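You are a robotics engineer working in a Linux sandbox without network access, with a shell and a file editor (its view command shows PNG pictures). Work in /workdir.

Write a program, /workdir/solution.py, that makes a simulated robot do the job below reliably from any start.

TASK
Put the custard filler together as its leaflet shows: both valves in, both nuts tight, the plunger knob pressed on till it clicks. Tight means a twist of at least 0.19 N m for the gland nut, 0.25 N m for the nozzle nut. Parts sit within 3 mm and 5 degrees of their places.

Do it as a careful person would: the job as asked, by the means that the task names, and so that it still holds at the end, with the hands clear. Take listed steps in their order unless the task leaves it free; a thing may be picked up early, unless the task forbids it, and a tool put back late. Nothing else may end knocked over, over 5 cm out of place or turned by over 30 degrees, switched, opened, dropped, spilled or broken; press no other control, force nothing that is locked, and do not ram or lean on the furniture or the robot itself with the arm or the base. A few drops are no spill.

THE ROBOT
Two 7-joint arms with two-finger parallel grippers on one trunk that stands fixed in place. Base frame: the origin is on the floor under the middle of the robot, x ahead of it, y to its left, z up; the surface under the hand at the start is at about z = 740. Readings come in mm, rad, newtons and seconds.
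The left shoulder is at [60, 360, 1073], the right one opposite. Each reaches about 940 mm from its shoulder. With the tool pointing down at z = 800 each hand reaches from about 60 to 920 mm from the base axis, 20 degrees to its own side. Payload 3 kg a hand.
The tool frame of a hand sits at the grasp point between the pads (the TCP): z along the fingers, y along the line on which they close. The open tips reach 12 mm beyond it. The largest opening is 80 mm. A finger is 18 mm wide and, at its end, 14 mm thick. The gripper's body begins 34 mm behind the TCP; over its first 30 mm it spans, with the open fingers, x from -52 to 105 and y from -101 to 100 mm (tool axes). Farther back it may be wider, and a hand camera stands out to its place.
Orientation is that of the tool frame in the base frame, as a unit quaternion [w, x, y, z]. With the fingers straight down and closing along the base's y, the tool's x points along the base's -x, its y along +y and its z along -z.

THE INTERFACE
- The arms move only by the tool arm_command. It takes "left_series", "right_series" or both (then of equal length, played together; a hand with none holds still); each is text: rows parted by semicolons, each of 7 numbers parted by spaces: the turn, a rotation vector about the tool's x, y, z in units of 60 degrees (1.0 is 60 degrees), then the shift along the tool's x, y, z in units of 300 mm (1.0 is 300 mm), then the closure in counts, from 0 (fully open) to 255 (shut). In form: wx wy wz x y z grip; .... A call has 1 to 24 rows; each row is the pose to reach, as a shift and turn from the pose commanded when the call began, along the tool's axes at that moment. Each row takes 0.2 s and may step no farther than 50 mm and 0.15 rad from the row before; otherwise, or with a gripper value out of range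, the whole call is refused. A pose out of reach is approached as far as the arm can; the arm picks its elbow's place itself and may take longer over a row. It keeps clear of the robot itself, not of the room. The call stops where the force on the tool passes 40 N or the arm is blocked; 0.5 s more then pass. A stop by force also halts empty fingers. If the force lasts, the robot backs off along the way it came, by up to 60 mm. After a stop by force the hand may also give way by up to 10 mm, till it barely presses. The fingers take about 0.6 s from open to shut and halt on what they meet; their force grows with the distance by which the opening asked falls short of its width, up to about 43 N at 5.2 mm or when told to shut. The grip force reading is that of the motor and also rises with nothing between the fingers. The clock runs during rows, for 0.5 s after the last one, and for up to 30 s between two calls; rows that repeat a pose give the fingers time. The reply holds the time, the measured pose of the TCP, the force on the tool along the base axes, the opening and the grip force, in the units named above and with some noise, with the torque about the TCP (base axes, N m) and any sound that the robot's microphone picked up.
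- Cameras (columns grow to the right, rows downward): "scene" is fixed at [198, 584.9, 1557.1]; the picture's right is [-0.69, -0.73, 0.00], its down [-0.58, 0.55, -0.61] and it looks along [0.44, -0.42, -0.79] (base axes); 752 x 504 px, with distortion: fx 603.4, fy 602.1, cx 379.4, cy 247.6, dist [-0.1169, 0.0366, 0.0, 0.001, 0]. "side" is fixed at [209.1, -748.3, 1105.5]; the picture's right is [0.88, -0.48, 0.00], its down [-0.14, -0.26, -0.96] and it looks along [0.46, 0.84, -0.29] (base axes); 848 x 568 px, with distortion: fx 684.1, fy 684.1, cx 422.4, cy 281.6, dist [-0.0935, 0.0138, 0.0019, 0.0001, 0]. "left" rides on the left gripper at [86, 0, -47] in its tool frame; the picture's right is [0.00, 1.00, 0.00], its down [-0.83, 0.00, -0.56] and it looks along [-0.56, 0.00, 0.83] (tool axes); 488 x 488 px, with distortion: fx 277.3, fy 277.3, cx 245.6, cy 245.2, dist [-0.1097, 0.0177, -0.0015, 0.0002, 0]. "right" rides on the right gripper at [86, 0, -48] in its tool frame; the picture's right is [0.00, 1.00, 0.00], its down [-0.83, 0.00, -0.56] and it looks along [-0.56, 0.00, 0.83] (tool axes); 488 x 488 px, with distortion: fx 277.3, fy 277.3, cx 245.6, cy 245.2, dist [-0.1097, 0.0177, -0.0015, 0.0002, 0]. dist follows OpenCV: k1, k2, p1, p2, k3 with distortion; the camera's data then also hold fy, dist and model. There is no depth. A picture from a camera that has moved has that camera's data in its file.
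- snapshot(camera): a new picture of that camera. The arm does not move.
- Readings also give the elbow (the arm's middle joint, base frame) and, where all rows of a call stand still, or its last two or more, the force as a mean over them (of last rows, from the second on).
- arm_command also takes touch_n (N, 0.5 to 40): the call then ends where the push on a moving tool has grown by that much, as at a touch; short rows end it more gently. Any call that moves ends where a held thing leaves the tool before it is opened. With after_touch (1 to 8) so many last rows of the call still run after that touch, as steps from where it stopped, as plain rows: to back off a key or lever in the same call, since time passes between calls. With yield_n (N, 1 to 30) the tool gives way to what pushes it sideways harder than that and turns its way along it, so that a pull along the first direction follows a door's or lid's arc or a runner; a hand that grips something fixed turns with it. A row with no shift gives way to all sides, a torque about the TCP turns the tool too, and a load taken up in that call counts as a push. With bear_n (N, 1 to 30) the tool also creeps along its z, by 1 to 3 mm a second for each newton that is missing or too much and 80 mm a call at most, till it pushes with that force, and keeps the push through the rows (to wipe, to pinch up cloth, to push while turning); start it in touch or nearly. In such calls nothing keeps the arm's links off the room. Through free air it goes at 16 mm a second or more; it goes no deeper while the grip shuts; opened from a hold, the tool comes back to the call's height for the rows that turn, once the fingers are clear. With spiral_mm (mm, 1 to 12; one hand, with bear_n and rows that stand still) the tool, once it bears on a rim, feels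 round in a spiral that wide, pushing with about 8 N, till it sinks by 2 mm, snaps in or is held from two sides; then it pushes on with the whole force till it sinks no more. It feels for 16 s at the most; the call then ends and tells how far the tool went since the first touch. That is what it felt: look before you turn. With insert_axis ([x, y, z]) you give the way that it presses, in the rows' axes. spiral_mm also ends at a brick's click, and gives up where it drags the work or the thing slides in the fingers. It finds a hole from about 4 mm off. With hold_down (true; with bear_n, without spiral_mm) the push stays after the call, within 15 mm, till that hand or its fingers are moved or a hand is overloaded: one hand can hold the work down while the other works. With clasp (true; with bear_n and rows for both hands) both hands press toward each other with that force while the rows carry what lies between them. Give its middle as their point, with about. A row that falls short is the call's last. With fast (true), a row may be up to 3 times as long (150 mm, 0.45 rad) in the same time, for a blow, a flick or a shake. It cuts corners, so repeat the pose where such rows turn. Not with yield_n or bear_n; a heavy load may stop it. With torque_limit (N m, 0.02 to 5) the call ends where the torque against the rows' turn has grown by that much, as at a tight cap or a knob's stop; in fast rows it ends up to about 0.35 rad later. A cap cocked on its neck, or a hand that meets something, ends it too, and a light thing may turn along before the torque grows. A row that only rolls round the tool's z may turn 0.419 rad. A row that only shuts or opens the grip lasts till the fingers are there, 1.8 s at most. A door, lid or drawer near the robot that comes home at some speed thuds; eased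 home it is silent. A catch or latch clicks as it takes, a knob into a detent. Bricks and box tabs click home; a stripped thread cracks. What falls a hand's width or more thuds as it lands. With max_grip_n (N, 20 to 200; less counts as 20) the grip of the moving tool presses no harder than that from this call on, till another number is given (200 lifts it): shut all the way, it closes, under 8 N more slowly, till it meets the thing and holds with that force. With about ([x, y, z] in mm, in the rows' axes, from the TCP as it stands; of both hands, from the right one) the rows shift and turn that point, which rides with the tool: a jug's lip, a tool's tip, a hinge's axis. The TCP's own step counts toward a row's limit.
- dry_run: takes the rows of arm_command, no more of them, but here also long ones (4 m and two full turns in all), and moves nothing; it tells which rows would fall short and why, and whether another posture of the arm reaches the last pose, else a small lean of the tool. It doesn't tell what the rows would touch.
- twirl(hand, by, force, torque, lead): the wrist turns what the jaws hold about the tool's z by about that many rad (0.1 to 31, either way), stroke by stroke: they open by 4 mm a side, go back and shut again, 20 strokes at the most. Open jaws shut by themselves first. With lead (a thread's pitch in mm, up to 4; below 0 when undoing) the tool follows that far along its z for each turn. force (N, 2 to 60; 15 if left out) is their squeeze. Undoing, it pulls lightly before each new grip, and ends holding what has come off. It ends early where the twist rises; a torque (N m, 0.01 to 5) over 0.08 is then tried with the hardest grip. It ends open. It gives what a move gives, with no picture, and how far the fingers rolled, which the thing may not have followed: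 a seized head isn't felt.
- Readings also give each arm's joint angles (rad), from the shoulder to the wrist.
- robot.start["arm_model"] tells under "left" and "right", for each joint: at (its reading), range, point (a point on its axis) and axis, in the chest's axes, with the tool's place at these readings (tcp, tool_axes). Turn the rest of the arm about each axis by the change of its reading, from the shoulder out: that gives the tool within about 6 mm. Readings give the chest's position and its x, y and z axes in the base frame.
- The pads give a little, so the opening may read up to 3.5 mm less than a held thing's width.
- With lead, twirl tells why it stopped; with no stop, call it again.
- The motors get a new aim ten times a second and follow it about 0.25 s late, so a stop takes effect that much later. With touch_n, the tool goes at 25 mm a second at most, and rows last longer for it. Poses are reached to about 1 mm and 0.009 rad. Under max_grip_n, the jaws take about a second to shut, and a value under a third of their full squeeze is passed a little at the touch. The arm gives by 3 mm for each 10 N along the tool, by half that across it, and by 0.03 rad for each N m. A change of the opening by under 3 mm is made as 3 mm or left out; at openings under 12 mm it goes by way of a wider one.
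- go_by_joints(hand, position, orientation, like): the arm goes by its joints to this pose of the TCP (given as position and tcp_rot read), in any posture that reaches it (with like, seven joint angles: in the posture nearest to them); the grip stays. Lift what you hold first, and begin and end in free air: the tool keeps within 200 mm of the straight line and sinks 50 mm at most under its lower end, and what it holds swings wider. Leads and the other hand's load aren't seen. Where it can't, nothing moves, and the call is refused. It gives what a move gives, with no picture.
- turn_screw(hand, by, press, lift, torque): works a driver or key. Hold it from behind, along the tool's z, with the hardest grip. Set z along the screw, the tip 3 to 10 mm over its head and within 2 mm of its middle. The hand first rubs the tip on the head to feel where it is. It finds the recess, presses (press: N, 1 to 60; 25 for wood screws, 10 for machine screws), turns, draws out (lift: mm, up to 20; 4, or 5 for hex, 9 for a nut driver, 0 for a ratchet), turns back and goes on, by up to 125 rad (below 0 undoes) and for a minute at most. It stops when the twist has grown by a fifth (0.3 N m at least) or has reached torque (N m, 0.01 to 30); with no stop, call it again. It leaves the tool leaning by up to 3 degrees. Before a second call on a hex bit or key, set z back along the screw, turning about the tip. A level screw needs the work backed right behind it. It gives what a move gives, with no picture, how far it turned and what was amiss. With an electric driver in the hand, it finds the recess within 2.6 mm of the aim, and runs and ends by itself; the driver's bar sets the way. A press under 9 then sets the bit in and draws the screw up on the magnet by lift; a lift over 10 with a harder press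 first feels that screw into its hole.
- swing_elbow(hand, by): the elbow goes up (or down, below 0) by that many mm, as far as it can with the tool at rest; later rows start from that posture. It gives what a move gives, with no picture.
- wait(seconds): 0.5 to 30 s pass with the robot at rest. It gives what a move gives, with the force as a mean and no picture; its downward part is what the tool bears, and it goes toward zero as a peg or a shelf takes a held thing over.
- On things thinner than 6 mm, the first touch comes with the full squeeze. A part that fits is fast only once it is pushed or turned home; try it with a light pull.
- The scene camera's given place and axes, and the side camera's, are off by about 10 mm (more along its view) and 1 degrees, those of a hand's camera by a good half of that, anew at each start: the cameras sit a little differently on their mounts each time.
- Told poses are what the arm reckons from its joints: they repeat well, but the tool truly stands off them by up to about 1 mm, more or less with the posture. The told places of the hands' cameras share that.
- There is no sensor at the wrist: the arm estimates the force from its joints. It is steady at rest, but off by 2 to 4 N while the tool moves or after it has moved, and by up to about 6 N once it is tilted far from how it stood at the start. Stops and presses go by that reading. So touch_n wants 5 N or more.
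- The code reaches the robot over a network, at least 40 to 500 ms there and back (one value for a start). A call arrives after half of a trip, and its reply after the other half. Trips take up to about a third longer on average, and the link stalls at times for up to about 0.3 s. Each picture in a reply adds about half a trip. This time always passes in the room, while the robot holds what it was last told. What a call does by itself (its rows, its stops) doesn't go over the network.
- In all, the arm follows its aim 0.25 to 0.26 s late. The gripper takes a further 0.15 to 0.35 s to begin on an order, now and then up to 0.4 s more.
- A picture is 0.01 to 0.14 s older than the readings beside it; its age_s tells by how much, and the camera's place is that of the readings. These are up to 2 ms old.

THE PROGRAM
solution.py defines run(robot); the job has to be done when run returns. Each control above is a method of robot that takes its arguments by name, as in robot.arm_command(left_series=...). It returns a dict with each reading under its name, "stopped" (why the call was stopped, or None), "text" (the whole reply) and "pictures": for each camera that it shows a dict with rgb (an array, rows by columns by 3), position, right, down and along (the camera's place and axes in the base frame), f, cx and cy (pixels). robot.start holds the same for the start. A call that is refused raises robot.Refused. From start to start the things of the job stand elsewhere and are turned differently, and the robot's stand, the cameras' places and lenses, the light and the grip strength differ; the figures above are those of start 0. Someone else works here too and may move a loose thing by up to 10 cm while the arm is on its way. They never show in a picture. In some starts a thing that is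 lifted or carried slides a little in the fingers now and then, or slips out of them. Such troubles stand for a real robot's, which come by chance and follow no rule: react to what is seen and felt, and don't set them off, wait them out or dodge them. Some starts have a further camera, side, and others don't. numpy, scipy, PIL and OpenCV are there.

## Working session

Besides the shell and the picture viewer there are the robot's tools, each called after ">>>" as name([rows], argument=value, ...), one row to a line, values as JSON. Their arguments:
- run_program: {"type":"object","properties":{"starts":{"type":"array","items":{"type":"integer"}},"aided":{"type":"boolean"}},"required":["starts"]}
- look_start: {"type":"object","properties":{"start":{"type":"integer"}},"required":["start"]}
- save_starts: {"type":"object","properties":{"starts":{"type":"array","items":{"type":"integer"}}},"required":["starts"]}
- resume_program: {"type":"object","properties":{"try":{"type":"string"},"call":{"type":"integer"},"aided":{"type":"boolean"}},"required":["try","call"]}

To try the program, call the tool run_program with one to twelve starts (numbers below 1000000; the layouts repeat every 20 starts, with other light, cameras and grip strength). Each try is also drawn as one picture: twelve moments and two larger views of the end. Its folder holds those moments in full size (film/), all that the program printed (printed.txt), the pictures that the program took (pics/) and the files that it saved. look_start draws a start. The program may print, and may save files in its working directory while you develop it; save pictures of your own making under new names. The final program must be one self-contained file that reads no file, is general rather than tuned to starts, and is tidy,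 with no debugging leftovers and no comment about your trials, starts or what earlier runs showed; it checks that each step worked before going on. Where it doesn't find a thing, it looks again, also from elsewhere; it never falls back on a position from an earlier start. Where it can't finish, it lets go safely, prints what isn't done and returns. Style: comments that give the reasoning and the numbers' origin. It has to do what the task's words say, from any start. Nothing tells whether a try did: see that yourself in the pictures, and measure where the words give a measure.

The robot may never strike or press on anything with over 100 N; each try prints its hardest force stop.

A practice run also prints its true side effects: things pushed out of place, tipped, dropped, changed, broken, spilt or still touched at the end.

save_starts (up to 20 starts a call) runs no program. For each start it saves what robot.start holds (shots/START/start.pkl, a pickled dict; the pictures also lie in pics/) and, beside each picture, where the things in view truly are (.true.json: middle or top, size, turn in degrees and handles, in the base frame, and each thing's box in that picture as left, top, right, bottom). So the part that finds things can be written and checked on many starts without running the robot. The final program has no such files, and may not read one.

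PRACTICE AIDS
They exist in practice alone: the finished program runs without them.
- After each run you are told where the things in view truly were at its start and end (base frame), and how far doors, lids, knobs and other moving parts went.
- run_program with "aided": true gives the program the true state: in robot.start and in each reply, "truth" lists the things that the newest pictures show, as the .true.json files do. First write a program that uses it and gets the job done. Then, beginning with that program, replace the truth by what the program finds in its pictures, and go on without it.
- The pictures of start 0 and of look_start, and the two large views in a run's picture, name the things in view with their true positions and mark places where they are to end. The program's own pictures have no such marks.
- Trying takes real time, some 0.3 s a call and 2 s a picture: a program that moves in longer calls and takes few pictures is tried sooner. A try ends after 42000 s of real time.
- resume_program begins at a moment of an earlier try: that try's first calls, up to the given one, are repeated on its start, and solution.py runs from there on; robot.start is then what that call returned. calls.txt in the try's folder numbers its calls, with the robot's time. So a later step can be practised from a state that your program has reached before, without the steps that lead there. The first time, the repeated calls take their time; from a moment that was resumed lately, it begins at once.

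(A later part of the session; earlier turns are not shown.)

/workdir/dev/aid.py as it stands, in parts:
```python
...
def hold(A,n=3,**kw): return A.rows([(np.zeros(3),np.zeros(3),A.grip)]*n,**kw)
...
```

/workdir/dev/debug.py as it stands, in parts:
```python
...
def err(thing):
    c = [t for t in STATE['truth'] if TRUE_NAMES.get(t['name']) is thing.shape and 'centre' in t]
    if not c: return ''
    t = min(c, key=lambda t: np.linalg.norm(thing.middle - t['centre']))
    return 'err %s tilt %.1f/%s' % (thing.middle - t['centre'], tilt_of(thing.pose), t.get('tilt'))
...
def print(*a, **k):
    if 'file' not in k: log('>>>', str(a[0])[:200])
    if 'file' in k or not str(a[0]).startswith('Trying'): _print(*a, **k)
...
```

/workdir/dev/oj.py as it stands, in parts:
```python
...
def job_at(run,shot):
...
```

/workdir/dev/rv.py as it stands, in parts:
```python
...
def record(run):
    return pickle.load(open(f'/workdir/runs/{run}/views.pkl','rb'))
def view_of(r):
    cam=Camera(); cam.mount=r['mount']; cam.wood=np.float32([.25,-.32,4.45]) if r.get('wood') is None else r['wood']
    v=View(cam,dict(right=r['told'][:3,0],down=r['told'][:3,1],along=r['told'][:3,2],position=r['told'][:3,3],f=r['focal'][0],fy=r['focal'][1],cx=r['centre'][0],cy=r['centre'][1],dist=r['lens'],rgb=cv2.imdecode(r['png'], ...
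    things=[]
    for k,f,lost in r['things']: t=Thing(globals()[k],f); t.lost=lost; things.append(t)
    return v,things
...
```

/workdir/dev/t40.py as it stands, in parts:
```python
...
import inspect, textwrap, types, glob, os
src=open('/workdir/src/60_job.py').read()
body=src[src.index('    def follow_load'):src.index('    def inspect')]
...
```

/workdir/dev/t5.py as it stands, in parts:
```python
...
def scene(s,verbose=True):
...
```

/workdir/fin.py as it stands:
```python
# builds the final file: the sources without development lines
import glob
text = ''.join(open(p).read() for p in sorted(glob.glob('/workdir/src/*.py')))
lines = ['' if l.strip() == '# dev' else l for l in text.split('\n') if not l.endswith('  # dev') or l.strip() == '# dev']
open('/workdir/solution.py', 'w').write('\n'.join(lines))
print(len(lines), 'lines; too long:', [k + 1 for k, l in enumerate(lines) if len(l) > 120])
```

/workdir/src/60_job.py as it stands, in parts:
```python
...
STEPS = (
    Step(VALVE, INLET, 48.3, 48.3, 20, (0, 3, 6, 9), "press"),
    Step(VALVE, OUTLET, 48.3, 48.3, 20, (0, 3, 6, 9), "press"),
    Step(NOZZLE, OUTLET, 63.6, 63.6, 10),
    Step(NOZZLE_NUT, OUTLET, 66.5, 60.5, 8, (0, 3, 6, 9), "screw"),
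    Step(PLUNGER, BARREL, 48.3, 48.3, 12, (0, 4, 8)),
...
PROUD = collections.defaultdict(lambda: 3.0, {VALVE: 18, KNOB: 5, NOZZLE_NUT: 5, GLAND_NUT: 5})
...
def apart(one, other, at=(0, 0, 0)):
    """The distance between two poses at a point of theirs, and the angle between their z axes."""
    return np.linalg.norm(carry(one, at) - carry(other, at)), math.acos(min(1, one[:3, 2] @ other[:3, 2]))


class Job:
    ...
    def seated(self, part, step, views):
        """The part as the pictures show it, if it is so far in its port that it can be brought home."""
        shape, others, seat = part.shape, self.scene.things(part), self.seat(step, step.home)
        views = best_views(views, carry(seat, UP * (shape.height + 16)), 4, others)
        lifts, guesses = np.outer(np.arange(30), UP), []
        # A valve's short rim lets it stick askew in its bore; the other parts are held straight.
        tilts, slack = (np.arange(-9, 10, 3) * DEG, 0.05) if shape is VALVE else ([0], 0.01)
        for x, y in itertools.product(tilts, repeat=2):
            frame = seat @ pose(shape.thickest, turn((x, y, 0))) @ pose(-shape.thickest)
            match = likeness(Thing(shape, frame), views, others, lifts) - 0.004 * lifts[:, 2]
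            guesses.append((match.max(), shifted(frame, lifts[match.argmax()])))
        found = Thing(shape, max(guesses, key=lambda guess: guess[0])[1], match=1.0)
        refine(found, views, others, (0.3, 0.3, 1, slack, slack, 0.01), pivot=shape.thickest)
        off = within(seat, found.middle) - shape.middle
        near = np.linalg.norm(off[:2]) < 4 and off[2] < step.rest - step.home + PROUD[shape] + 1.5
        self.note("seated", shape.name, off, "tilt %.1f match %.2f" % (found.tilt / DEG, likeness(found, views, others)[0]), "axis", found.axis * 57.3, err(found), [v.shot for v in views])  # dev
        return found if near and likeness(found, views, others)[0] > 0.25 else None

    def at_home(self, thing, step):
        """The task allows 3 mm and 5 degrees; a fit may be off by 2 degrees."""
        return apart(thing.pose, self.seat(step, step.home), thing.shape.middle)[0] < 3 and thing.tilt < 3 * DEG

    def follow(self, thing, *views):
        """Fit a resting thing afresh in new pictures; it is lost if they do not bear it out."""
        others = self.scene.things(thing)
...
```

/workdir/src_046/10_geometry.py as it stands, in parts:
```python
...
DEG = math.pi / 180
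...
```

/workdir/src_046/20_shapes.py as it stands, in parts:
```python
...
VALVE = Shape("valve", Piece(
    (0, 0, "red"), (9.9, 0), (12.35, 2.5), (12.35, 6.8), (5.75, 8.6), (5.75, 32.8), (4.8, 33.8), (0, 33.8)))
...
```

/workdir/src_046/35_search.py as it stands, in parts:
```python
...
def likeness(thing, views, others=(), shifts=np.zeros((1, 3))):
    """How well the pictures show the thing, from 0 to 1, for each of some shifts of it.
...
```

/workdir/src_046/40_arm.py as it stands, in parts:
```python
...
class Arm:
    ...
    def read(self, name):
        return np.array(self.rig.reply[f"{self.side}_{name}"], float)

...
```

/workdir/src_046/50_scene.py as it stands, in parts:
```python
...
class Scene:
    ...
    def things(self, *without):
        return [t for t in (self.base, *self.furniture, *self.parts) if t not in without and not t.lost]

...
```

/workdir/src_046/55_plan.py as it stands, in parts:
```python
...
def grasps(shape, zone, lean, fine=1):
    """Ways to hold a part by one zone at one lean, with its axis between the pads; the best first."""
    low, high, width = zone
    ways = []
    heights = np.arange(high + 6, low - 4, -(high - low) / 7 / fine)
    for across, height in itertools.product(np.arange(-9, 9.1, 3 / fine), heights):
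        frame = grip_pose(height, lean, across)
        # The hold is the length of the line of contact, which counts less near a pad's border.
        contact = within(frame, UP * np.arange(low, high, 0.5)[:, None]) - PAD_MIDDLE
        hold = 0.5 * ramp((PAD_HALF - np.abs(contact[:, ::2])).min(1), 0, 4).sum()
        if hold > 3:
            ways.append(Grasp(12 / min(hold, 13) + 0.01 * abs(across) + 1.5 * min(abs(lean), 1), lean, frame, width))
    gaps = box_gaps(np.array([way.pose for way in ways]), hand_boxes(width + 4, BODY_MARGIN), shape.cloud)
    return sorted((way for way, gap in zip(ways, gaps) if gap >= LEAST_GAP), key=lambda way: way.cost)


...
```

```bash
cd /workdir && export OPENBLAS_NUM_THREADS=1 && python - <<'EOF'
p='src/55_plan.py'; s=open(p).read()
s=s.replace("""    for across, height in itertools.product(np.arange(-9, 9.1, 3 / fine), heights):
""","""    # Near the pads' tips, which alone get down to a thin, lying part, each mm counts for the hold.
    for across, height in itertools.product(np.union1d(np.arange(-9, 9.1, 3 / fine), (-8, -7, 7, 8)), heights):
""")
open(p,'w').write(s)
EOF
cat > dev/t44.py <<'EOF'
# what the seated check makes of ports that are still empty
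exec(open('/workdir/dev/oj.py').read())
import collections
res=collections.defaultdict(list)
for run in sys.argv[1:]:
    R=record(run); L=open(f'/workdir/runs/{run}/log.txt').read()
    import re
    for m in re.finditer(r'seated (.*?) \[.*\[([\d, ]+)\]\n',L):
        shots=[int(x) for x in m[2].split(',')]
        job,v,r=job_at(run,max(shots)); views=[view_of(R[k-1])[0] for k in shots]
        todo=[k for k,st in enumerate(STEPS) if st.shape.name==m[1]][-1]+1
        if todo>=len(STEPS) or len(job.scene.mounted)>todo: continue
        step=STEPS[todo]; part=next(p for p in job.scene.parts if p.shape is step.shape and p not in job.scene.mounted)
        job.note=lambda *a:res[step.shape.name].append((float(a[3].split()[-1]),np.round(a[2],1).tolist()))
        global err; err=lambda t:''
        for v in views: v.shot=0
        job.seated(part,step,views)
for k,v in res.items(): print(k,len(v),sorted(v)[-3:])
EOF
sed -i 's/        global err; err=lambda t:../        err=lambda t:""/' dev/t44.py
(timeout 570 python dev/t43.py 100 101 102 109 111 112 114 116 > /tmp/a.txt 2>&1 & timeout 570 python dev/t44.py $(ls runs | grep -E '^04[45]') > /tmp/b.txt 2>&1; wait); cat /tmp/a.txt /tmp/b.txt
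```

```text
100 valve^0(lean 0 z38 hold 5.2 edge 232/244 cost 4.0) valve^104(lean 58 z30 hold 3.6 edge 20/24 cost 14.4) plunger^0(lean 0 z94 hold 14.9 edge 34/62 cost 1.6) collar^2(lean 0 z18 hold 5.8 edge 116/132 cost 4.0) t22
101 valve^0(lean 0 z38 hold 5.2 edge 76/116 cost 4.4) plunger^95>rest(lean -105 z15 hold 5.1 edge 178/84 cost 8.8) plunger^95(lean -74 z88 hold 6.4 edge 84/92 cost 7.0) gland nut^0(lean 0 z18 hold 8.6 edge 9/36 cost 3.5) t23
102 valve^1(lean 0 z38 hold 5.2 edge 160/172 cost 4.0) valve^105>rest(lean -105 z18 hold 10.1 edge 252/256 cost 5.4) valve^104(lean 58 z30 hold 3.6 edge 332/88 cost 14.1) t26
109 valve^0(lean 0 z38 hold 5.2 edge 276/200 cost 4.2) nozzle nut^0(lean -40 z24 hold 4.2 edge 176/148 cost 9.9) plunger^81>rest(lean -105 z30 hold 10.1 edge 272/100 cost 4.3) plunger^95(lean -74 z83 hold 6.4 edge 100/100 cost 7.3) t32
111 valve^105>rest(lean 105 z18 hold 10.1 edge 100/100 cost 5.4) valve^104(lean 50 z30 hold 3.6 edge 120/128 cost 13.5) valve^1(lean 0 z38 hold 5.2 edge 188/196 cost 3.9) gland nut^15(lean 0 z18 hold 8.6 edge 40/60 cost 2.7) collar^1(lean 0 z18 hold 5.8 edge 44/64 cost 4.2) t37
112 valve^1(lean 0 z38 hold 5.2 edge 160/168 cost 4.2) plunger^96(lean -74 z83 hold 3.7 edge 20/20 cost 9.5) collar^1(lean 10 z18 hold 6.4 edge 40/72 cost 4.8) t16
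114 valve^1(lean 0 z38 hold 5.2 edge 180/188 cost 4.4) hopper^0>rest(lean 0 z126 hold 14.9 edge 148/80 cost 1.1) valve^106>rest(lean -135 z2 hold 4.8 edge 60/79 cost 8.4) valve^104(lean 58 z30 hold 3.6 edge 126/126 cost 13.6) collar^1(lean 20 z20 hold 5.3 edge 112/128 cost 4.9) lid^27(lean 20 z29 hold 10.1 edge 16/48 cost 3.1) t26
116 valve^0(lean 0 z38 hold 5.2 edge 184/192 cost 4.6) valve^0(lean 0 z38 hold 5.2 edge 136/80 cost 3.9) plunger^95>rest(lean 90 z9 hold 13.1 edge 28/36 cost 4.1) plunger^95(lean 74 z88 hold 6.4 edge 104/96 cost 7.0) collar^1(lean 0 z18 hold 5.8 edge 48/64 cost 4.0) t37
nozzle 29 [(0.33, [-0.3, 0.1, -1.2]), (0.33, [-0.2, -0.3, -1.2]), (0.36, [-0.5, -0.1, -1.7])]
nozzle nut 12 [(0.1, [0.2, -0.0, 0.1]), (0.1, [0.2, 0.1, -0.4]), (0.11, [0.0, 0.3, -0.4])]
plunger 13 [(0.14, [0.2, -0.4, 0.8]), (0.17, [0.3, -0.1, 0.2]), (0.22, [0.0, -0.2, -0.0])]
gland nut 12 [(0.13, [0.0, 0.1, 0.2]), (0.13, [0.1, 0.0, 1.8]), (0.15, [-0.0, -0.2, 0.3])]
collar 12 [(0.06, [0.1, 0.1, -0.9]), (0.07, [-0.0, 0.0, -1.6]), (0.07, [0.1, -0.1, -1.3])]
knob 12 [(0.02, [0.2, -0.0, 0.2]), (0.03, [0.1, 0.1, -0.1]), (0.05, [-0.2, 0.0, 0.1])]
hopper 12 [(0.08, [-0.1, -0.1, 1.2]), (0.09, [-0.1, -0.3, 0.0]), (0.13, [-0.1, 0.1, 0.3])]
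lid 12 [(0.14, [0.6, -0.2, 1.5]), (0.19, [0.4, 0.3, 1.5]), (0.22, [-0.2, -0.1, 2.1])]
```

```bash
cd /workdir && export OPENBLAS_NUM_THREADS=1 && grep -n "union1d" src/55_plan.py && python - <<'EOF'
p='src/60_job.py'; s=open(p).read()
old=s[s.index('        near = np.linalg.norm(off[:2]) < 4'):s.index('    def at_home')]
new='''        near = np.linalg.norm(off[:2]) < 4 and off[2] < step.rest - step.home + PROUD[shape] + 1.5
        # A seated part matches by 0.4 or more. An empty port comes near that only for the steel nozzle,
        # and is then given away by its red valve, which the nozzle would hide.
        valves = [p for p in self.scene.mounted if p.shape is VALVE and p is not part and apart(p.pose, seat)[0] < 30]
        least = max([0.25 if shape is VALVE else 0.33]
                    + [likeness(valve, views, self.scene.things(part, valve))[0] for valve in valves])
        self.note("seated", shape.name, off, "tilt %.1f match %.2f" % (found.tilt / DEG, likeness(found, views, others)[0]), "least %.2f" % least, "axis", found.axis * 57.3, err(found), [v.shot for v in views])  # dev
        return found if near and likeness(found, views, others)[0] > least else None

'''
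s=s.replace(old,new); open(p,'w').write(s)
EOF
cat > dev/t44.py <<'EOF'
# what the seated check makes of filled ports, and of ports that are still empty
exec(open('/workdir/dev/oj.py').read())
import collections,re
res=collections.defaultdict(list); err=lambda t:''
for run in sys.argv[1:]:
    R=record(run); L=open(f'/workdir/runs/{run}/log.txt').read()
    for m in re.finditer(r'seated (.*?) \[.*\[([\d, ]+)\]\n',L):
        shots=[int(x) for x in m[2].split(',')]
        job,v,r=job_at(run,max(shots)); views=[view_of(R[k-1])[0] for k in shots]
        for v in views: v.shot=0
        note=lambda kind:lambda *a:res[kind,a[1]].append((round(float(a[3].split()[-1])-float(a[4].split()[-1]),2),a[3][-4:],a[4][-4:],run[-3:]))
        if m[1]!='valve':
            step=next(st for st in STEPS if st.shape.name==m[1]); part=next(p for p in job.scene.parts if p.shape is step.shape)
            job.note=note('filled'); job.seated(part,step,views)
        todo=[k for k,st in enumerate(STEPS) if st.shape.name==m[1]][-1]+1
        if todo>=len(STEPS) or len(job.scene.mounted)!=todo: continue
        step=STEPS[todo]; part=next(p for p in job.scene.parts if p.shape is step.shape and p not in job.scene.mounted)
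        job.note=note('empty'); job.seated(part,step,views)
for k,v in sorted(res.items()): print(k,len(v),sorted(v)[-3:] if k[0]=='empty' else sorted(v)[:3])
EOF
(timeout 570 python dev/t44.py $(ls runs | grep -E '^044') > /tmp/a.txt 2>&1 & timeout 570 python dev/t44.py $(ls runs | grep -E '^045') > /tmp/b.txt 2>&1; wait); cat /tmp/a.txt /tmp/b.txt
```

```text
35:    for across, height in itertools.product(np.union1d(np.arange(-9, 9.1, 3 / fine), (-8, -7, 7, 8)), heights):
('empty', 'collar') 6 [(-0.27, '0.06', '0.33', '744'), (-0.27, '0.06', '0.33', '747'), (-0.26, '0.07', '0.33', '777')]
('empty', 'gland nut') 6 [(-0.23, '0.10', '0.33', '785'), (-0.21, '0.12', '0.33', '727'), (-0.2, '0.13', '0.33', '760')]
('empty', 'hopper') 6 [(-0.51, '0.01', '0.50', '744'), (-0.49, '0.03', '0.52', '727'), (-0.48, '0.09', '0.57', '747')]
('empty', 'knob') 6 [(-0.31, '0.02', '0.33', '747'), (-0.31, '0.02', '0.33', '760'), (-0.3, '0.03', '0.33', '777')]
('empty', 'lid') 6 [(-0.19, '0.14', '0.33', '744'), (-0.14, '0.19', '0.33', '727'), (-0.11, '0.22', '0.33', '785')]
('empty', 'nozzle') 7 [(-0.31, '0.13', '0.44', '785'), (-0.24, '0.21', '0.45', '747'), (-0.19, '0.20', '0.39', '727')]
('empty', 'nozzle nut') 6 [(-0.23, '0.10', '0.33', '760'), (-0.23, '0.10', '0.33', '777'), (-0.22, '0.11', '0.33', '744')]
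('empty', 'plunger') 6 [(-0.21, '0.12', '0.33', '777'), (-0.19, '0.14', '0.33', '760'), (-0.16, '0.17', '0.33', '747')]
('filled', 'collar') 12 [(0.31, '0.64', '0.33', '785'), (0.32, '0.65', '0.33', '747'), (0.33, '0.66', '0.33', '777')]
('filled', 'gland nut') 12 [(0.21, '0.54', '0.33', '785'), (0.24, '0.57', '0.33', '747'), (0.25, '0.58', '0.33', '744')]
('filled', 'hopper') 6 [(0.32, '0.65', '0.33', '747'), (0.33, '0.66', '0.33', '744'), (0.34, '0.67', '0.33', '777')]
('filled', 'knob') 12 [(0.37, '0.70', '0.33', '727'), (0.39, '0.72', '0.33', '727'), (0.39, '0.72', '0.33', '777')]
('filled', 'lid') 12 [(0.42, '0.75', '0.33', '747'), (0.43, '0.76', '0.33', '785'), (0.45, '0.78', '0.33', '727')]
('filled', 'nozzle') 12 [(0.12, '0.45', '0.33', '744'), (0.13, '0.46', '0.33', '785'), (0.13, '0.46', '0.33', '785')]
('filled', 'nozzle nut') 12 [(0.33, '0.66', '0.33', '744'), (0.35, '0.68', '0.33', '747'), (0.35, '0.68', '0.33', '785')]
('filled', 'plunger') 6 [(0.21, '0.54', '0.33', '785'), (0.26, '0.59', '0.33', '747'), (0.27, '0.60', '0.33', '727')]
('empty', 'collar') 6 [(-0.27, '0.06', '0.33', '733'), (-0.27, '0.06', '0.33', '799'), (-0.26, '0.07', '0.33', '708')]
('empty', 'gland nut') 6 [(-0.21, '0.12', '0.33', '766'), (-0.2, '0.13', '0.33', '708'), (-0.18, '0.15', '0.33', '772')]
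('empty', 'hopper') 6 [(-0.51, '0.08', '0.59', '743'), (-0.48, '0.01', '0.49', '799'), (-0.42, '0.13', '0.55', '766')]
('empty', 'knob') 6 [(-0.33, '0.00', '0.33', '772'), (-0.33, '0.00', '0.33', '799'), (-0.28, '0.05', '0.33', '766')]
('empty', 'lid') 6 [(-0.23, '0.10', '0.33', '766'), (-0.2, '0.13', '0.33', '799'), (-0.19, '0.14', '0.33', '733')]
('empty', 'nozzle') 7 [(-0.31, '0.18', '0.49', '799'), (-0.29, '0.13', '0.42', '743'), (-0.25, '0.13', '0.38', '766')]
('empty', 'nozzle nut') 6 [(-0.23, '0.10', '0.33', '708'), (-0.23, '0.10', '0.33', '766'), (-0.23, '0.10', '0.33', '799')]
('empty', 'plunger') 6 [(-0.2, '0.13', '0.33', '733'), (-0.2, '0.13', '0.33', '743'), (-0.11, '0.22', '0.33', '766')]
('filled', 'collar') 12 [(0.29, '0.62', '0.33', '772'), (0.31, '0.64', '0.33', '743'), (0.33, '0.66', '0.33', '733')]
('filled', 'gland nut') 12 [(0.23, '0.56', '0.33', '772'), (0.25, '0.58', '0.33', '743'), (0.26, '0.59', '0.33', '733')]
('filled', 'hopper') 6 [(0.37, '0.70', '0.33', '743'), (0.39, '0.72', '0.33', '766'), (0.4, '0.73', '0.33', '733')]
('filled', 'knob') 12 [(0.4, '0.73', '0.33', '799'), (0.41, '0.74', '0.33', '766'), (0.42, '0.75', '0.33', '799')]
('filled', 'lid') 12 [(0.35, '0.68', '0.33', '708'), (0.41, '0.74', '0.33', '733'), (0.44, '0.77', '0.33', '743')]
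('filled', 'nozzle') 12 [(0.11, '0.44', '0.33', '799'), (0.12, '0.45', '0.33', '743'), (0.13, '0.46', '0.33', '772')]
('filled', 'nozzle nut') 13 [(-0.33, '0.00', '0.33', '799'), (0.36, '0.69', '0.33', '743'), (0.37, '0.70', '0.33', '733')]
('filled', 'plunger') 6 [(0.16, '0.49', '0.33', '772'), (0.23, '0.56', '0.33', '708'), (0.24, '0.57', '0.33', '743')]
```

```bash
cd /workdir && export OPENBLAS_NUM_THREADS=1 && python - <<'EOF'
p='src/60_job.py'; s=open(p).read()
old=s[s.index('        # A seated part matches by 0.4 or more.'):s.index('    def at_home')]
new='''        self.note("seated", shape.name, off, "tilt %.1f match %.2f" % (found.tilt / DEG, likeness(found, views, others)[0]), "axis", found.axis * 57.3, err(found), [v.shot for v in views])  # dev
        # A seated part has a likeness of 0.4 or more; the steel of an empty port gives up to about 0.25.
        return found if near and likeness(found, views, others)[0] > 0.32 else None

'''
s=s.replace(old,new); open(p,'w').write(s)
EOF
diff -r src_046 src; cat dev/t26.py | head -50; ./mk.sh; tail -3 solution.py | cut -c1-120
```

```text
diff -r src_046/55_plan.py src/55_plan.py
34c34,35
<     for across, height in itertools.product(np.arange(-9, 9.1, 3 / fine), heights):
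---
>     # Near the pads' tips, which alone get down to a thin, lying part, each mm counts for the hold.
>     for across, height in itertools.product(np.union1d(np.arange(-9, 9.1, 3 / fine), (-8, -7, 7, 8)), heights):
diff -r src_046/60_job.py src/60_job.py
228c228,229
<         return found if near and likeness(found, views, others)[0] > 0.25 else None
---
>         # A seated part has a likeness of 0.4 or more; the steel of an empty port gives up to about 0.25.
>         return found if near and likeness(found, views, others)[0] > 0.32 else None
# fallen parts: can the planner get them home?
exec(open('/workdir/dev/t11.py').read().split("if __name__")[0])
import signal
def h(*a): raise TimeoutError
signal.signal(signal.SIGALRM,h)
CASES=[(0,104),(2,102),(3,0),(3,90),(3,180),(4,95),(5,90),(5,180),(6,90),(7,62),(7,180),(8,90),(8,180),(9,139),(9,180)]
def trial(s,i,tilt,rng):
    job=job_of(s); sc=job.scene
    for k,step in enumerate(STEPS):
        side=job.seat(step,0)[1,3]-sc.base.pose[1,3]
        part=max((p for p in sc.parts if p.shape is step.shape and p not in sc.mounted),key=lambda p:side*p.middle[1])
        if k==i: break
        part.pose=job.seat(step,step.home); sc.mounted.append(part)
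    tree=cKDTree(np.vstack([carry(t.pose,t.shape.cloud) for t in sc.things(part) if t.shape is not BOARD]))
    home=part.middle
    while True:
        t=rng.random()**2; place=home*(1-t)+t*sc.base.middle+rng.normal(0,50,3); place[2]=0
        axes=turn(UP*rng.uniform(0,6.3))@turn([0,tilt*DEG,0]); f=pose(place-axes@part.shape.middle,axes)
        pts=carry(f,part.shape.cloud); g=sc.ground(pts)
        if np.ptp(g): continue
        f=shifted(f,UP*(g[0]-pts[:,2].min())); cell=tuple(((place[:2]-PLAN[0,0,:2])/CELL).astype(int))
        if tree.query(carry(f,part.shape.cloud))[0].min()>2 and sc.top[cell] and np.abs(within(sc.base.pose,place)[:2]/(122,58)).max()>1: break
    part.pose=f; w=''; t0=time.process_time()
    signal.alarm(70)
    try:
        for _ in range(4):
            taken,plan,rest=job.plan(part,step); w+=('A' if taken is not part else 'v' if rest is not None else '')+f'{plan.grasp.lean/DEG:.0f} '
            if rest is None: break
            taken.pose=rest
            if taken.shape in TIPPING and abs(taken.tilt/DEG-TIPPING[taken.shape][0])<1:
                to=0 if taken.shape is LID else 62*DEG; m=taken.middle; ax=turn(unit(np.cross(UP,taken.axis))*(to-taken.tilt))@rest[:3,:3]
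                f=pose(m-ax@taken.shape.middle,ax); taken.pose=shifted(f,UP*(sc.ground(m)-carry(f,taken.shape.hull)[:,2].min()))
    except (Trouble,TimeoutError): w+=f'FAIL s{s} at {place[:2].round()} axis {axes[:,2].round(1)} reach {job.in_reach(part)}'
    signal.alarm(0)
    return w+'(%.0fs)'%(time.process_time()-t0)
if __name__=='__main__':
    rng=np.random.default_rng(int(sys.argv[1])); n=int(sys.argv[2])
    for i,tilt in [CASES[int(k)] for k in sys.argv[3:]] or CASES:
        print(STEPS[i].shape.name,tilt,' | '.join(trial(rng.integers(100,120),i,tilt,rng) for _ in range(n)),flush=True)
    try: _run(Spy(robot))
    except Exception: log(traceback.format_exc()); raise
    finally: log('end cpu %.0f' % time.process_time()); pickle.dump(RECORD, open('views.pkl', 'wb')); pickle.dump(JOINTS
```

>>> run_program(starts=[1336,1341,1369,1382,1411,1414], aided=true)

```text
start 1336: the program ran to its end; ended at 1668 s after 947 calls; force stops 1, the hardest at 40 N; side effects: none; picture: runs/049_start1336/film.png
truly, at the start (base frame, mm): filler pump base middle [695.0, -5.0, 796.0], turned 165.0 degrees; poppet valve middle [674.0, 217.0, 767.0], turned -54.0 degrees; poppet valve middle [721.0, -320.0, 767.0], turned 75.0 degrees; pump plunger middle [563.0, 100.0, 750.0], turned -166.0 degrees; dose collar middle [583.0, -250.0, 747.0], turned -177.0 degrees; filling nozzle middle [795.0, -299.0, 789.0], turned -158.0 degrees; custard hopper middle [780.0, 320.0, 816.0], turned -98.0 degrees; hopper lid middle [663.0, 430.0, 764.0], turned 118.0 degrees; gland nut middle [769.0, 431.0, 758.0], turned 95.0 degrees; plunger knob middle [814.0, -384.0, 766.0], turned -142.0 degrees; nozzle nut middle [745.0, -415.0, 758.0], turned -90.0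 degrees; hopper board middle [711.0, 300.0, 755.0], turned -98.0 degrees; nozzle board middle [755.0, -330.0, 747.0], turned -90.0 degrees
truly, at the end (base frame, mm): filler pump base middle [693.0, -6.0, 796.0], turned 166.0 degrees; poppet valve middle [614.0, 14.0, 805.0], turned -72.0 degrees; poppet valve middle [773.0, -27.0, 805.0], turned 123.0 degrees; pump plunger middle [693.0, -6.0, 838.0], turned 96.0 degrees; dose collar middle [693.0, -6.0, 866.0], turned -154.0 degrees; filling nozzle middle [614.0, 14.0, 843.0], turned -132.0 degrees; custard hopper middle [773.0, -27.0, 856.0], turned -141.0 degrees; hopper lid middle [773.0, -27.0, 929.0], turned 144.0 degrees; gland nut middle [693.0, -6.0, 850.0], turned 10.0 degrees; plunger knob middle [693.0, -6.0, 890.0], turned -103.0 degrees; nozzle nut middle [614.0, 14.0, 809.0], turned 102.0 degrees
The custard filler is put together.

start 1341: the program ran to its end; ended at 3073 s after 1755 calls; force stops 0; side effects: none; picture: runs/049_start1341/film.png
truly, at the start (base frame, mm): filler pump base middle [762.0, 29.0, 796.0], turned -16.0 degrees; poppet valve middle [737.0, 431.0, 767.0], turned -152.0 degrees; poppet valve middle [760.0, -311.0, 767.0], turned 80.0 degrees; pump plunger middle [871.0, 232.0, 750.0], turned 84.0 degrees; dose collar middle [617.0, -252.0, 757.0], turned -121.0 degrees; filling nozzle middle [706.0, -267.0, 789.0], turned -167.0 degrees; custard hopper middle [739.0, 342.0, 816.0], turned -91.0 degrees; hopper lid middle [558.0, 388.0, 764.0], turned -8.0 degrees; gland nut middle [500.0, 309.0, 748.0], turned -54.0 degrees; plunger knob middle [748.0, -395.0, 766.0], turned -178.0 degrees; nozzle nut middle [657.0, -411.0, 758.0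], turned -38.0 degrees; hopper board middle [673.0, 314.0, 755.0], turned -91.0 degrees; nozzle board middle [693.0, -334.0, 747.0], turned -93.0 degrees
truly, at the end (base frame, mm): filler pump base middle [764.0, 29.0, 796.0], turned -16.0 degrees; poppet valve middle [685.0, 52.0, 805.0], turned -54.0 degrees; poppet valve middle [843.0, 6.0, 805.0], turned 109.0 degrees; pump plunger middle [764.0, 30.0, 838.0], turned -158.0 degrees; dose collar middle [764.0, 30.0, 866.0], turned -111.0 degrees; filling nozzle middle [842.0, 6.0, 843.0], turned -166.0 degrees; custard hopper middle [685.0, 51.0, 856.0], turned -108.0 degrees; hopper lid middle [685.0, 51.0, 929.0], turned -32.0 degrees; gland nut middle [764.0, 29.0, 850.0], turned -76.0 degrees; plunger knob middle [764.0, 30.0, 890.0], turned -149.0 degrees; nozzle nut middle [842.0, 6.0, 809.0], turned 178.0 degrees; hopper board middle [673.0, 314.0, 755.0], turned -91.0 degrees; nozzle board middle [693.0, -334.0, 747.0], turned -93.0 degrees
The custard filler is put together.

start 1369: the program ran to its end; ended at 2949 s after 1813 calls; force stops 0; side effects: none; picture: runs/049_start1369/film.png
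truly, at the start (base frame, mm): filler pump base middle [763.0, 87.0, 796.0], turned -16.0 degrees; poppet valve middle [820.0, 242.0, 757.0], turned -41.0 degrees; poppet valve middle [659.0, -192.0, 767.0], turned 90.0 degrees; pump plunger middle [755.0, 179.0, 761.0], turned 5.0 degrees; dose collar middle [606.0, -214.0, 757.0], turned 9.0 degrees; filling nozzle middle [768.0, -173.0, 789.0], turned -95.0 degrees; custard hopper middle [736.0, 455.0, 816.0], turned -69.0 degrees; hopper lid middle [590.0, 473.0, 764.0], turned -132.0 degrees; gland nut middle [558.0, 98.0, 748.0], turned -155.0 degrees; plunger knob middle [742.0, -239.0, 766.0], turned -20.0 degrees; nozzle nut middle [662.0, -292.0, 758.0], turned -171.0 degrees; hopper board middle [691.0, 379.0, 755.0], turned -78.0 degrees; nozzle board middle [692.0, -237.0, 747.0], turned -95.0 degrees
truly, at the end (base frame, mm): filler pump base middle [766.0, 89.0, 796.0], turned -15.0 degrees; poppet valve middle [687.0, 110.0, 805.0], turned -45.0 degrees; poppet valve middle [845.0, 67.0, 805.0], turned 90.0 degrees; pump plunger middle [766.0, 88.0, 838.0], turned 52.0 degrees; dose collar middle [766.0, 88.0, 866.0], turned 24.0 degrees; filling nozzle middle [845.0, 67.0, 843.0], turned -44.0 degrees; custard hopper middle [864.0, 477.0, 771.0], turned -82.0 degrees; hopper lid middle [590.0, 473.0, 764.0], turned -132.0 degrees; gland nut middle [766.0, 89.0, 850.0], turned -154.0 degrees; plunger knob middle [766.0, 88.0, 890.0], turned 5.0 degrees; nozzle nut middle [845.0, 67.0, 809.0], turned 73.0 degrees; hopper board middle [691.0, 379.0, 755.0], turned -78.0 degrees
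Giving up: no grasp takes the hopper to its place.
Not done: hopper, lid.

start 1382: the program ran to its end; ended at 1685 s after 867 calls; force stops 0; side effects: none; picture: runs/049_start1382/film.png
truly, at the start (base frame, mm): filler pump base middle [500.0, -28.0, 796.0], turned 160.0 degrees; poppet valve middle [587.0, 89.0, 750.0], turned 166.0 degrees; poppet valve middle [495.0, -260.0, 767.0], turned -90.0 degrees; pump plunger middle [446.0, 222.0, 800.0], turned 157.0 degrees; dose collar middle [397.0, -382.0, 753.0], turned 89.0 degrees; filling nozzle middle [554.0, -265.0, 789.0], turned -52.0 degrees; custard hopper middle [613.0, 361.0, 816.0], turned 128.0 degrees; hopper lid middle [459.0, 443.0, 764.0], turned -174.0 degrees; gland nut middle [666.0, 179.0, 748.0], turned 118.0 degrees; plunger knob middle [630.0, -360.0, 766.0], turned -90.0 degrees; nozzle nut middle [499.0, -393.0, 758.0], turned 23.0 degrees; nozzle board middle [555.0, -330.0, 747.0], turned -90.0 degrees; hopper board middle [532.0, 308.0, 755.0], turned -108.0 degrees; filler leaflet middle [870.0, 173.0, 873.0], turned -84.0 degrees
truly, at the end (base frame, mm): filler pump base middle [499.0, -28.0, 796.0], turned 160.0 degrees; poppet valve middle [422.0, -1.0, 805.0], turned 155.0 degrees; poppet valve middle [577.0, -56.0, 805.0], turned -74.0 degrees; pump plunger middle [499.0, -28.0, 838.0], turned 131.0 degrees; dose collar middle [499.0, -28.0, 866.0], turned 130.0 degrees; filling nozzle middle [423.0, 0.0, 843.0], turned -10.0 degrees; custard hopper middle [577.0, -56.0, 856.0], turned 98.0 degrees; hopper lid middle [577.0, -56.0, 929.0], turned 148.0 degrees; gland nut middle [499.0, -28.0, 850.0], turned 84.0 degrees; plunger knob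 middle [499.0, -28.0, 890.0], turned -50.0 degrees; nozzle nut middle [422.0, -1.0, 809.0], turned 89.0 degrees; checked napkin middle [675.0, -644.0, 758.0], its own corners [[712.0, -611.0, 741.0], [771.0, -702.0, 741.0], [687.0, -741.0, 741.0], [545.0, -535.0, 741.0]], 28% lying open; nozzle board middle [555.0, -330.0, 747.0], turned -90.0 degrees; hopper board middle [532.0, 308.0, 755.0], turned -108.0 degrees
The custard filler is put together.

start 1411: the program ran to its end; ended at 1482 s after 857 calls; force stops 0; side effects: none; picture: runs/049_start1411/film.png
truly, at the start (base frame, mm): filler pump base middle [640.0, -125.0, 796.0], turned -83.0 degrees; poppet valve middle [536.0, 43.0, 750.0], turned 154.0 degrees; poppet valve middle [626.0, -388.0, 767.0], turned 1.0 degrees; pump plunger middle [730.0, 312.0, 800.0], turned 68.0 degrees; dose collar middle [481.0, -435.0, 747.0], turned 25.0 degrees; filling nozzle middle [725.0, -360.0, 789.0], turned -90.0 degrees; custard hopper middle [682.0, 189.0, 816.0], turned -117.0 degrees; hopper lid middle [636.0, 100.0, 764.0], turned -39.0 degrees; gland nut middle [478.0, 167.0, 754.0], turned 138.0 degrees; plunger knob middle [729.0, -433.0, 766.0], turned 29.0 degrees; nozzle nut middle [643.0, -478.0, 758.0], turned 141.0 degrees; hopper board middle [640.0, 219.0, 755.0], turned -94.0 degrees; filler leaflet middle [963.0, 94.0, 873.0], turned -98.0 degrees; nozzle board middle [655.0, -430.0, 747.0], turned -90.0 degrees
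truly, at the end (base frame, mm): filler pump base middle [640.0, -125.0, 796.0], turned -82.0 degrees; poppet valve middle [630.0, -44.0, 805.0], turned -127.0 degrees; poppet valve middle [651.0, -206.0, 805.0], turned 8.0 degrees; pump plunger middle [641.0, -125.0, 838.0], turned 11.0 degrees; dose collar middle [641.0, -124.0, 866.0], turned 53.0 degrees; filling nozzle middle [652.0, -206.0, 843.0], turned -62.0 degrees; custard hopper middle [630.0, -44.0, 856.0], turned -154.0 degrees; hopper lid middle [630.0, -43.0, 929.0], turned -54.0 degrees; gland nut middle [640.0, -125.0, 850.0], turned 167.0 degrees; plunger knob middle [641.0, -125.0, 890.0], turned 87.0 degrees; nozzle nut middle [651.0, -206.0, 809.0], turned 104.0 degrees; nozzle board middle [655.0, -430.0, 747.0], turned -90.0 degrees
The custard filler is put together.

start 1414: the program ran to its end; ended at 2167 s after 1044 calls; force stops 0; side effects: none; picture: runs/049_start1414/film.png
truly, at the start (base frame, mm): filler pump base middle [749.0, 79.0, 796.0], turned 96.0 degrees; poppet valve middle [913.0, 538.0, 750.0], turned 68.0 degrees; poppet valve middle [717.0, -204.0, 767.0], turned 78.0 degrees; pump plunger middle [587.0, 206.0, 790.0], turned -129.0 degrees; dose collar middle [647.0, -27.0, 747.0], turned -143.0 degrees; filling nozzle middle [825.0, -160.0, 789.0], turned -90.0 degrees; custard hopper middle [737.0, 457.0, 816.0], turned -32.0 degrees; hopper lid middle [781.0, 588.0, 763.0], turned -23.0 degrees; gland nut middle [830.0, 410.0, 758.0], turned -131.0 degrees; plunger knob middle [830.0, -260.0, 766.0], turned -90.0 degrees; nozzle nut middle [745.0, -315.0, 758.0], turned -90.0 degrees; nozzle board middle [755.0, -230.0, 747.0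], turned -90.0 degrees; hopper board middle [735.0, 438.0, 755.0], turned -86.0 degrees
truly, at the end (base frame, mm): filler pump base middle [748.0, 81.0, 796.0], turned 97.0 degrees; poppet valve middle [739.0, 162.0, 806.0], turned 65.0 degrees; poppet valve middle [758.0, -1.0, 805.0], turned 87.0 degrees; pump plunger middle [748.0, 81.0, 838.0], turned -116.0 degrees; dose collar middle [748.0, 80.0, 866.0], turned -135.0 degrees; filling nozzle middle [738.0, 162.0, 843.0], turned -51.0 degrees; custard hopper middle [758.0, -1.0, 856.0], turned -60.0 degrees; hopper lid middle [759.0, -1.0, 929.0], turned -139.0 degrees; gland nut middle [748.0, 81.0, 850.0], turned 174.0 degrees; plunger knob middle [748.0, 81.0, 890.0], turned -70.0 degrees; nozzle nut middle [738.0, 162.0, 809.0], turned 149.0 degrees; hopper board middle [735.0, 438.0, 755.0], turned -86.0 degrees
The custard filler is put together.
```

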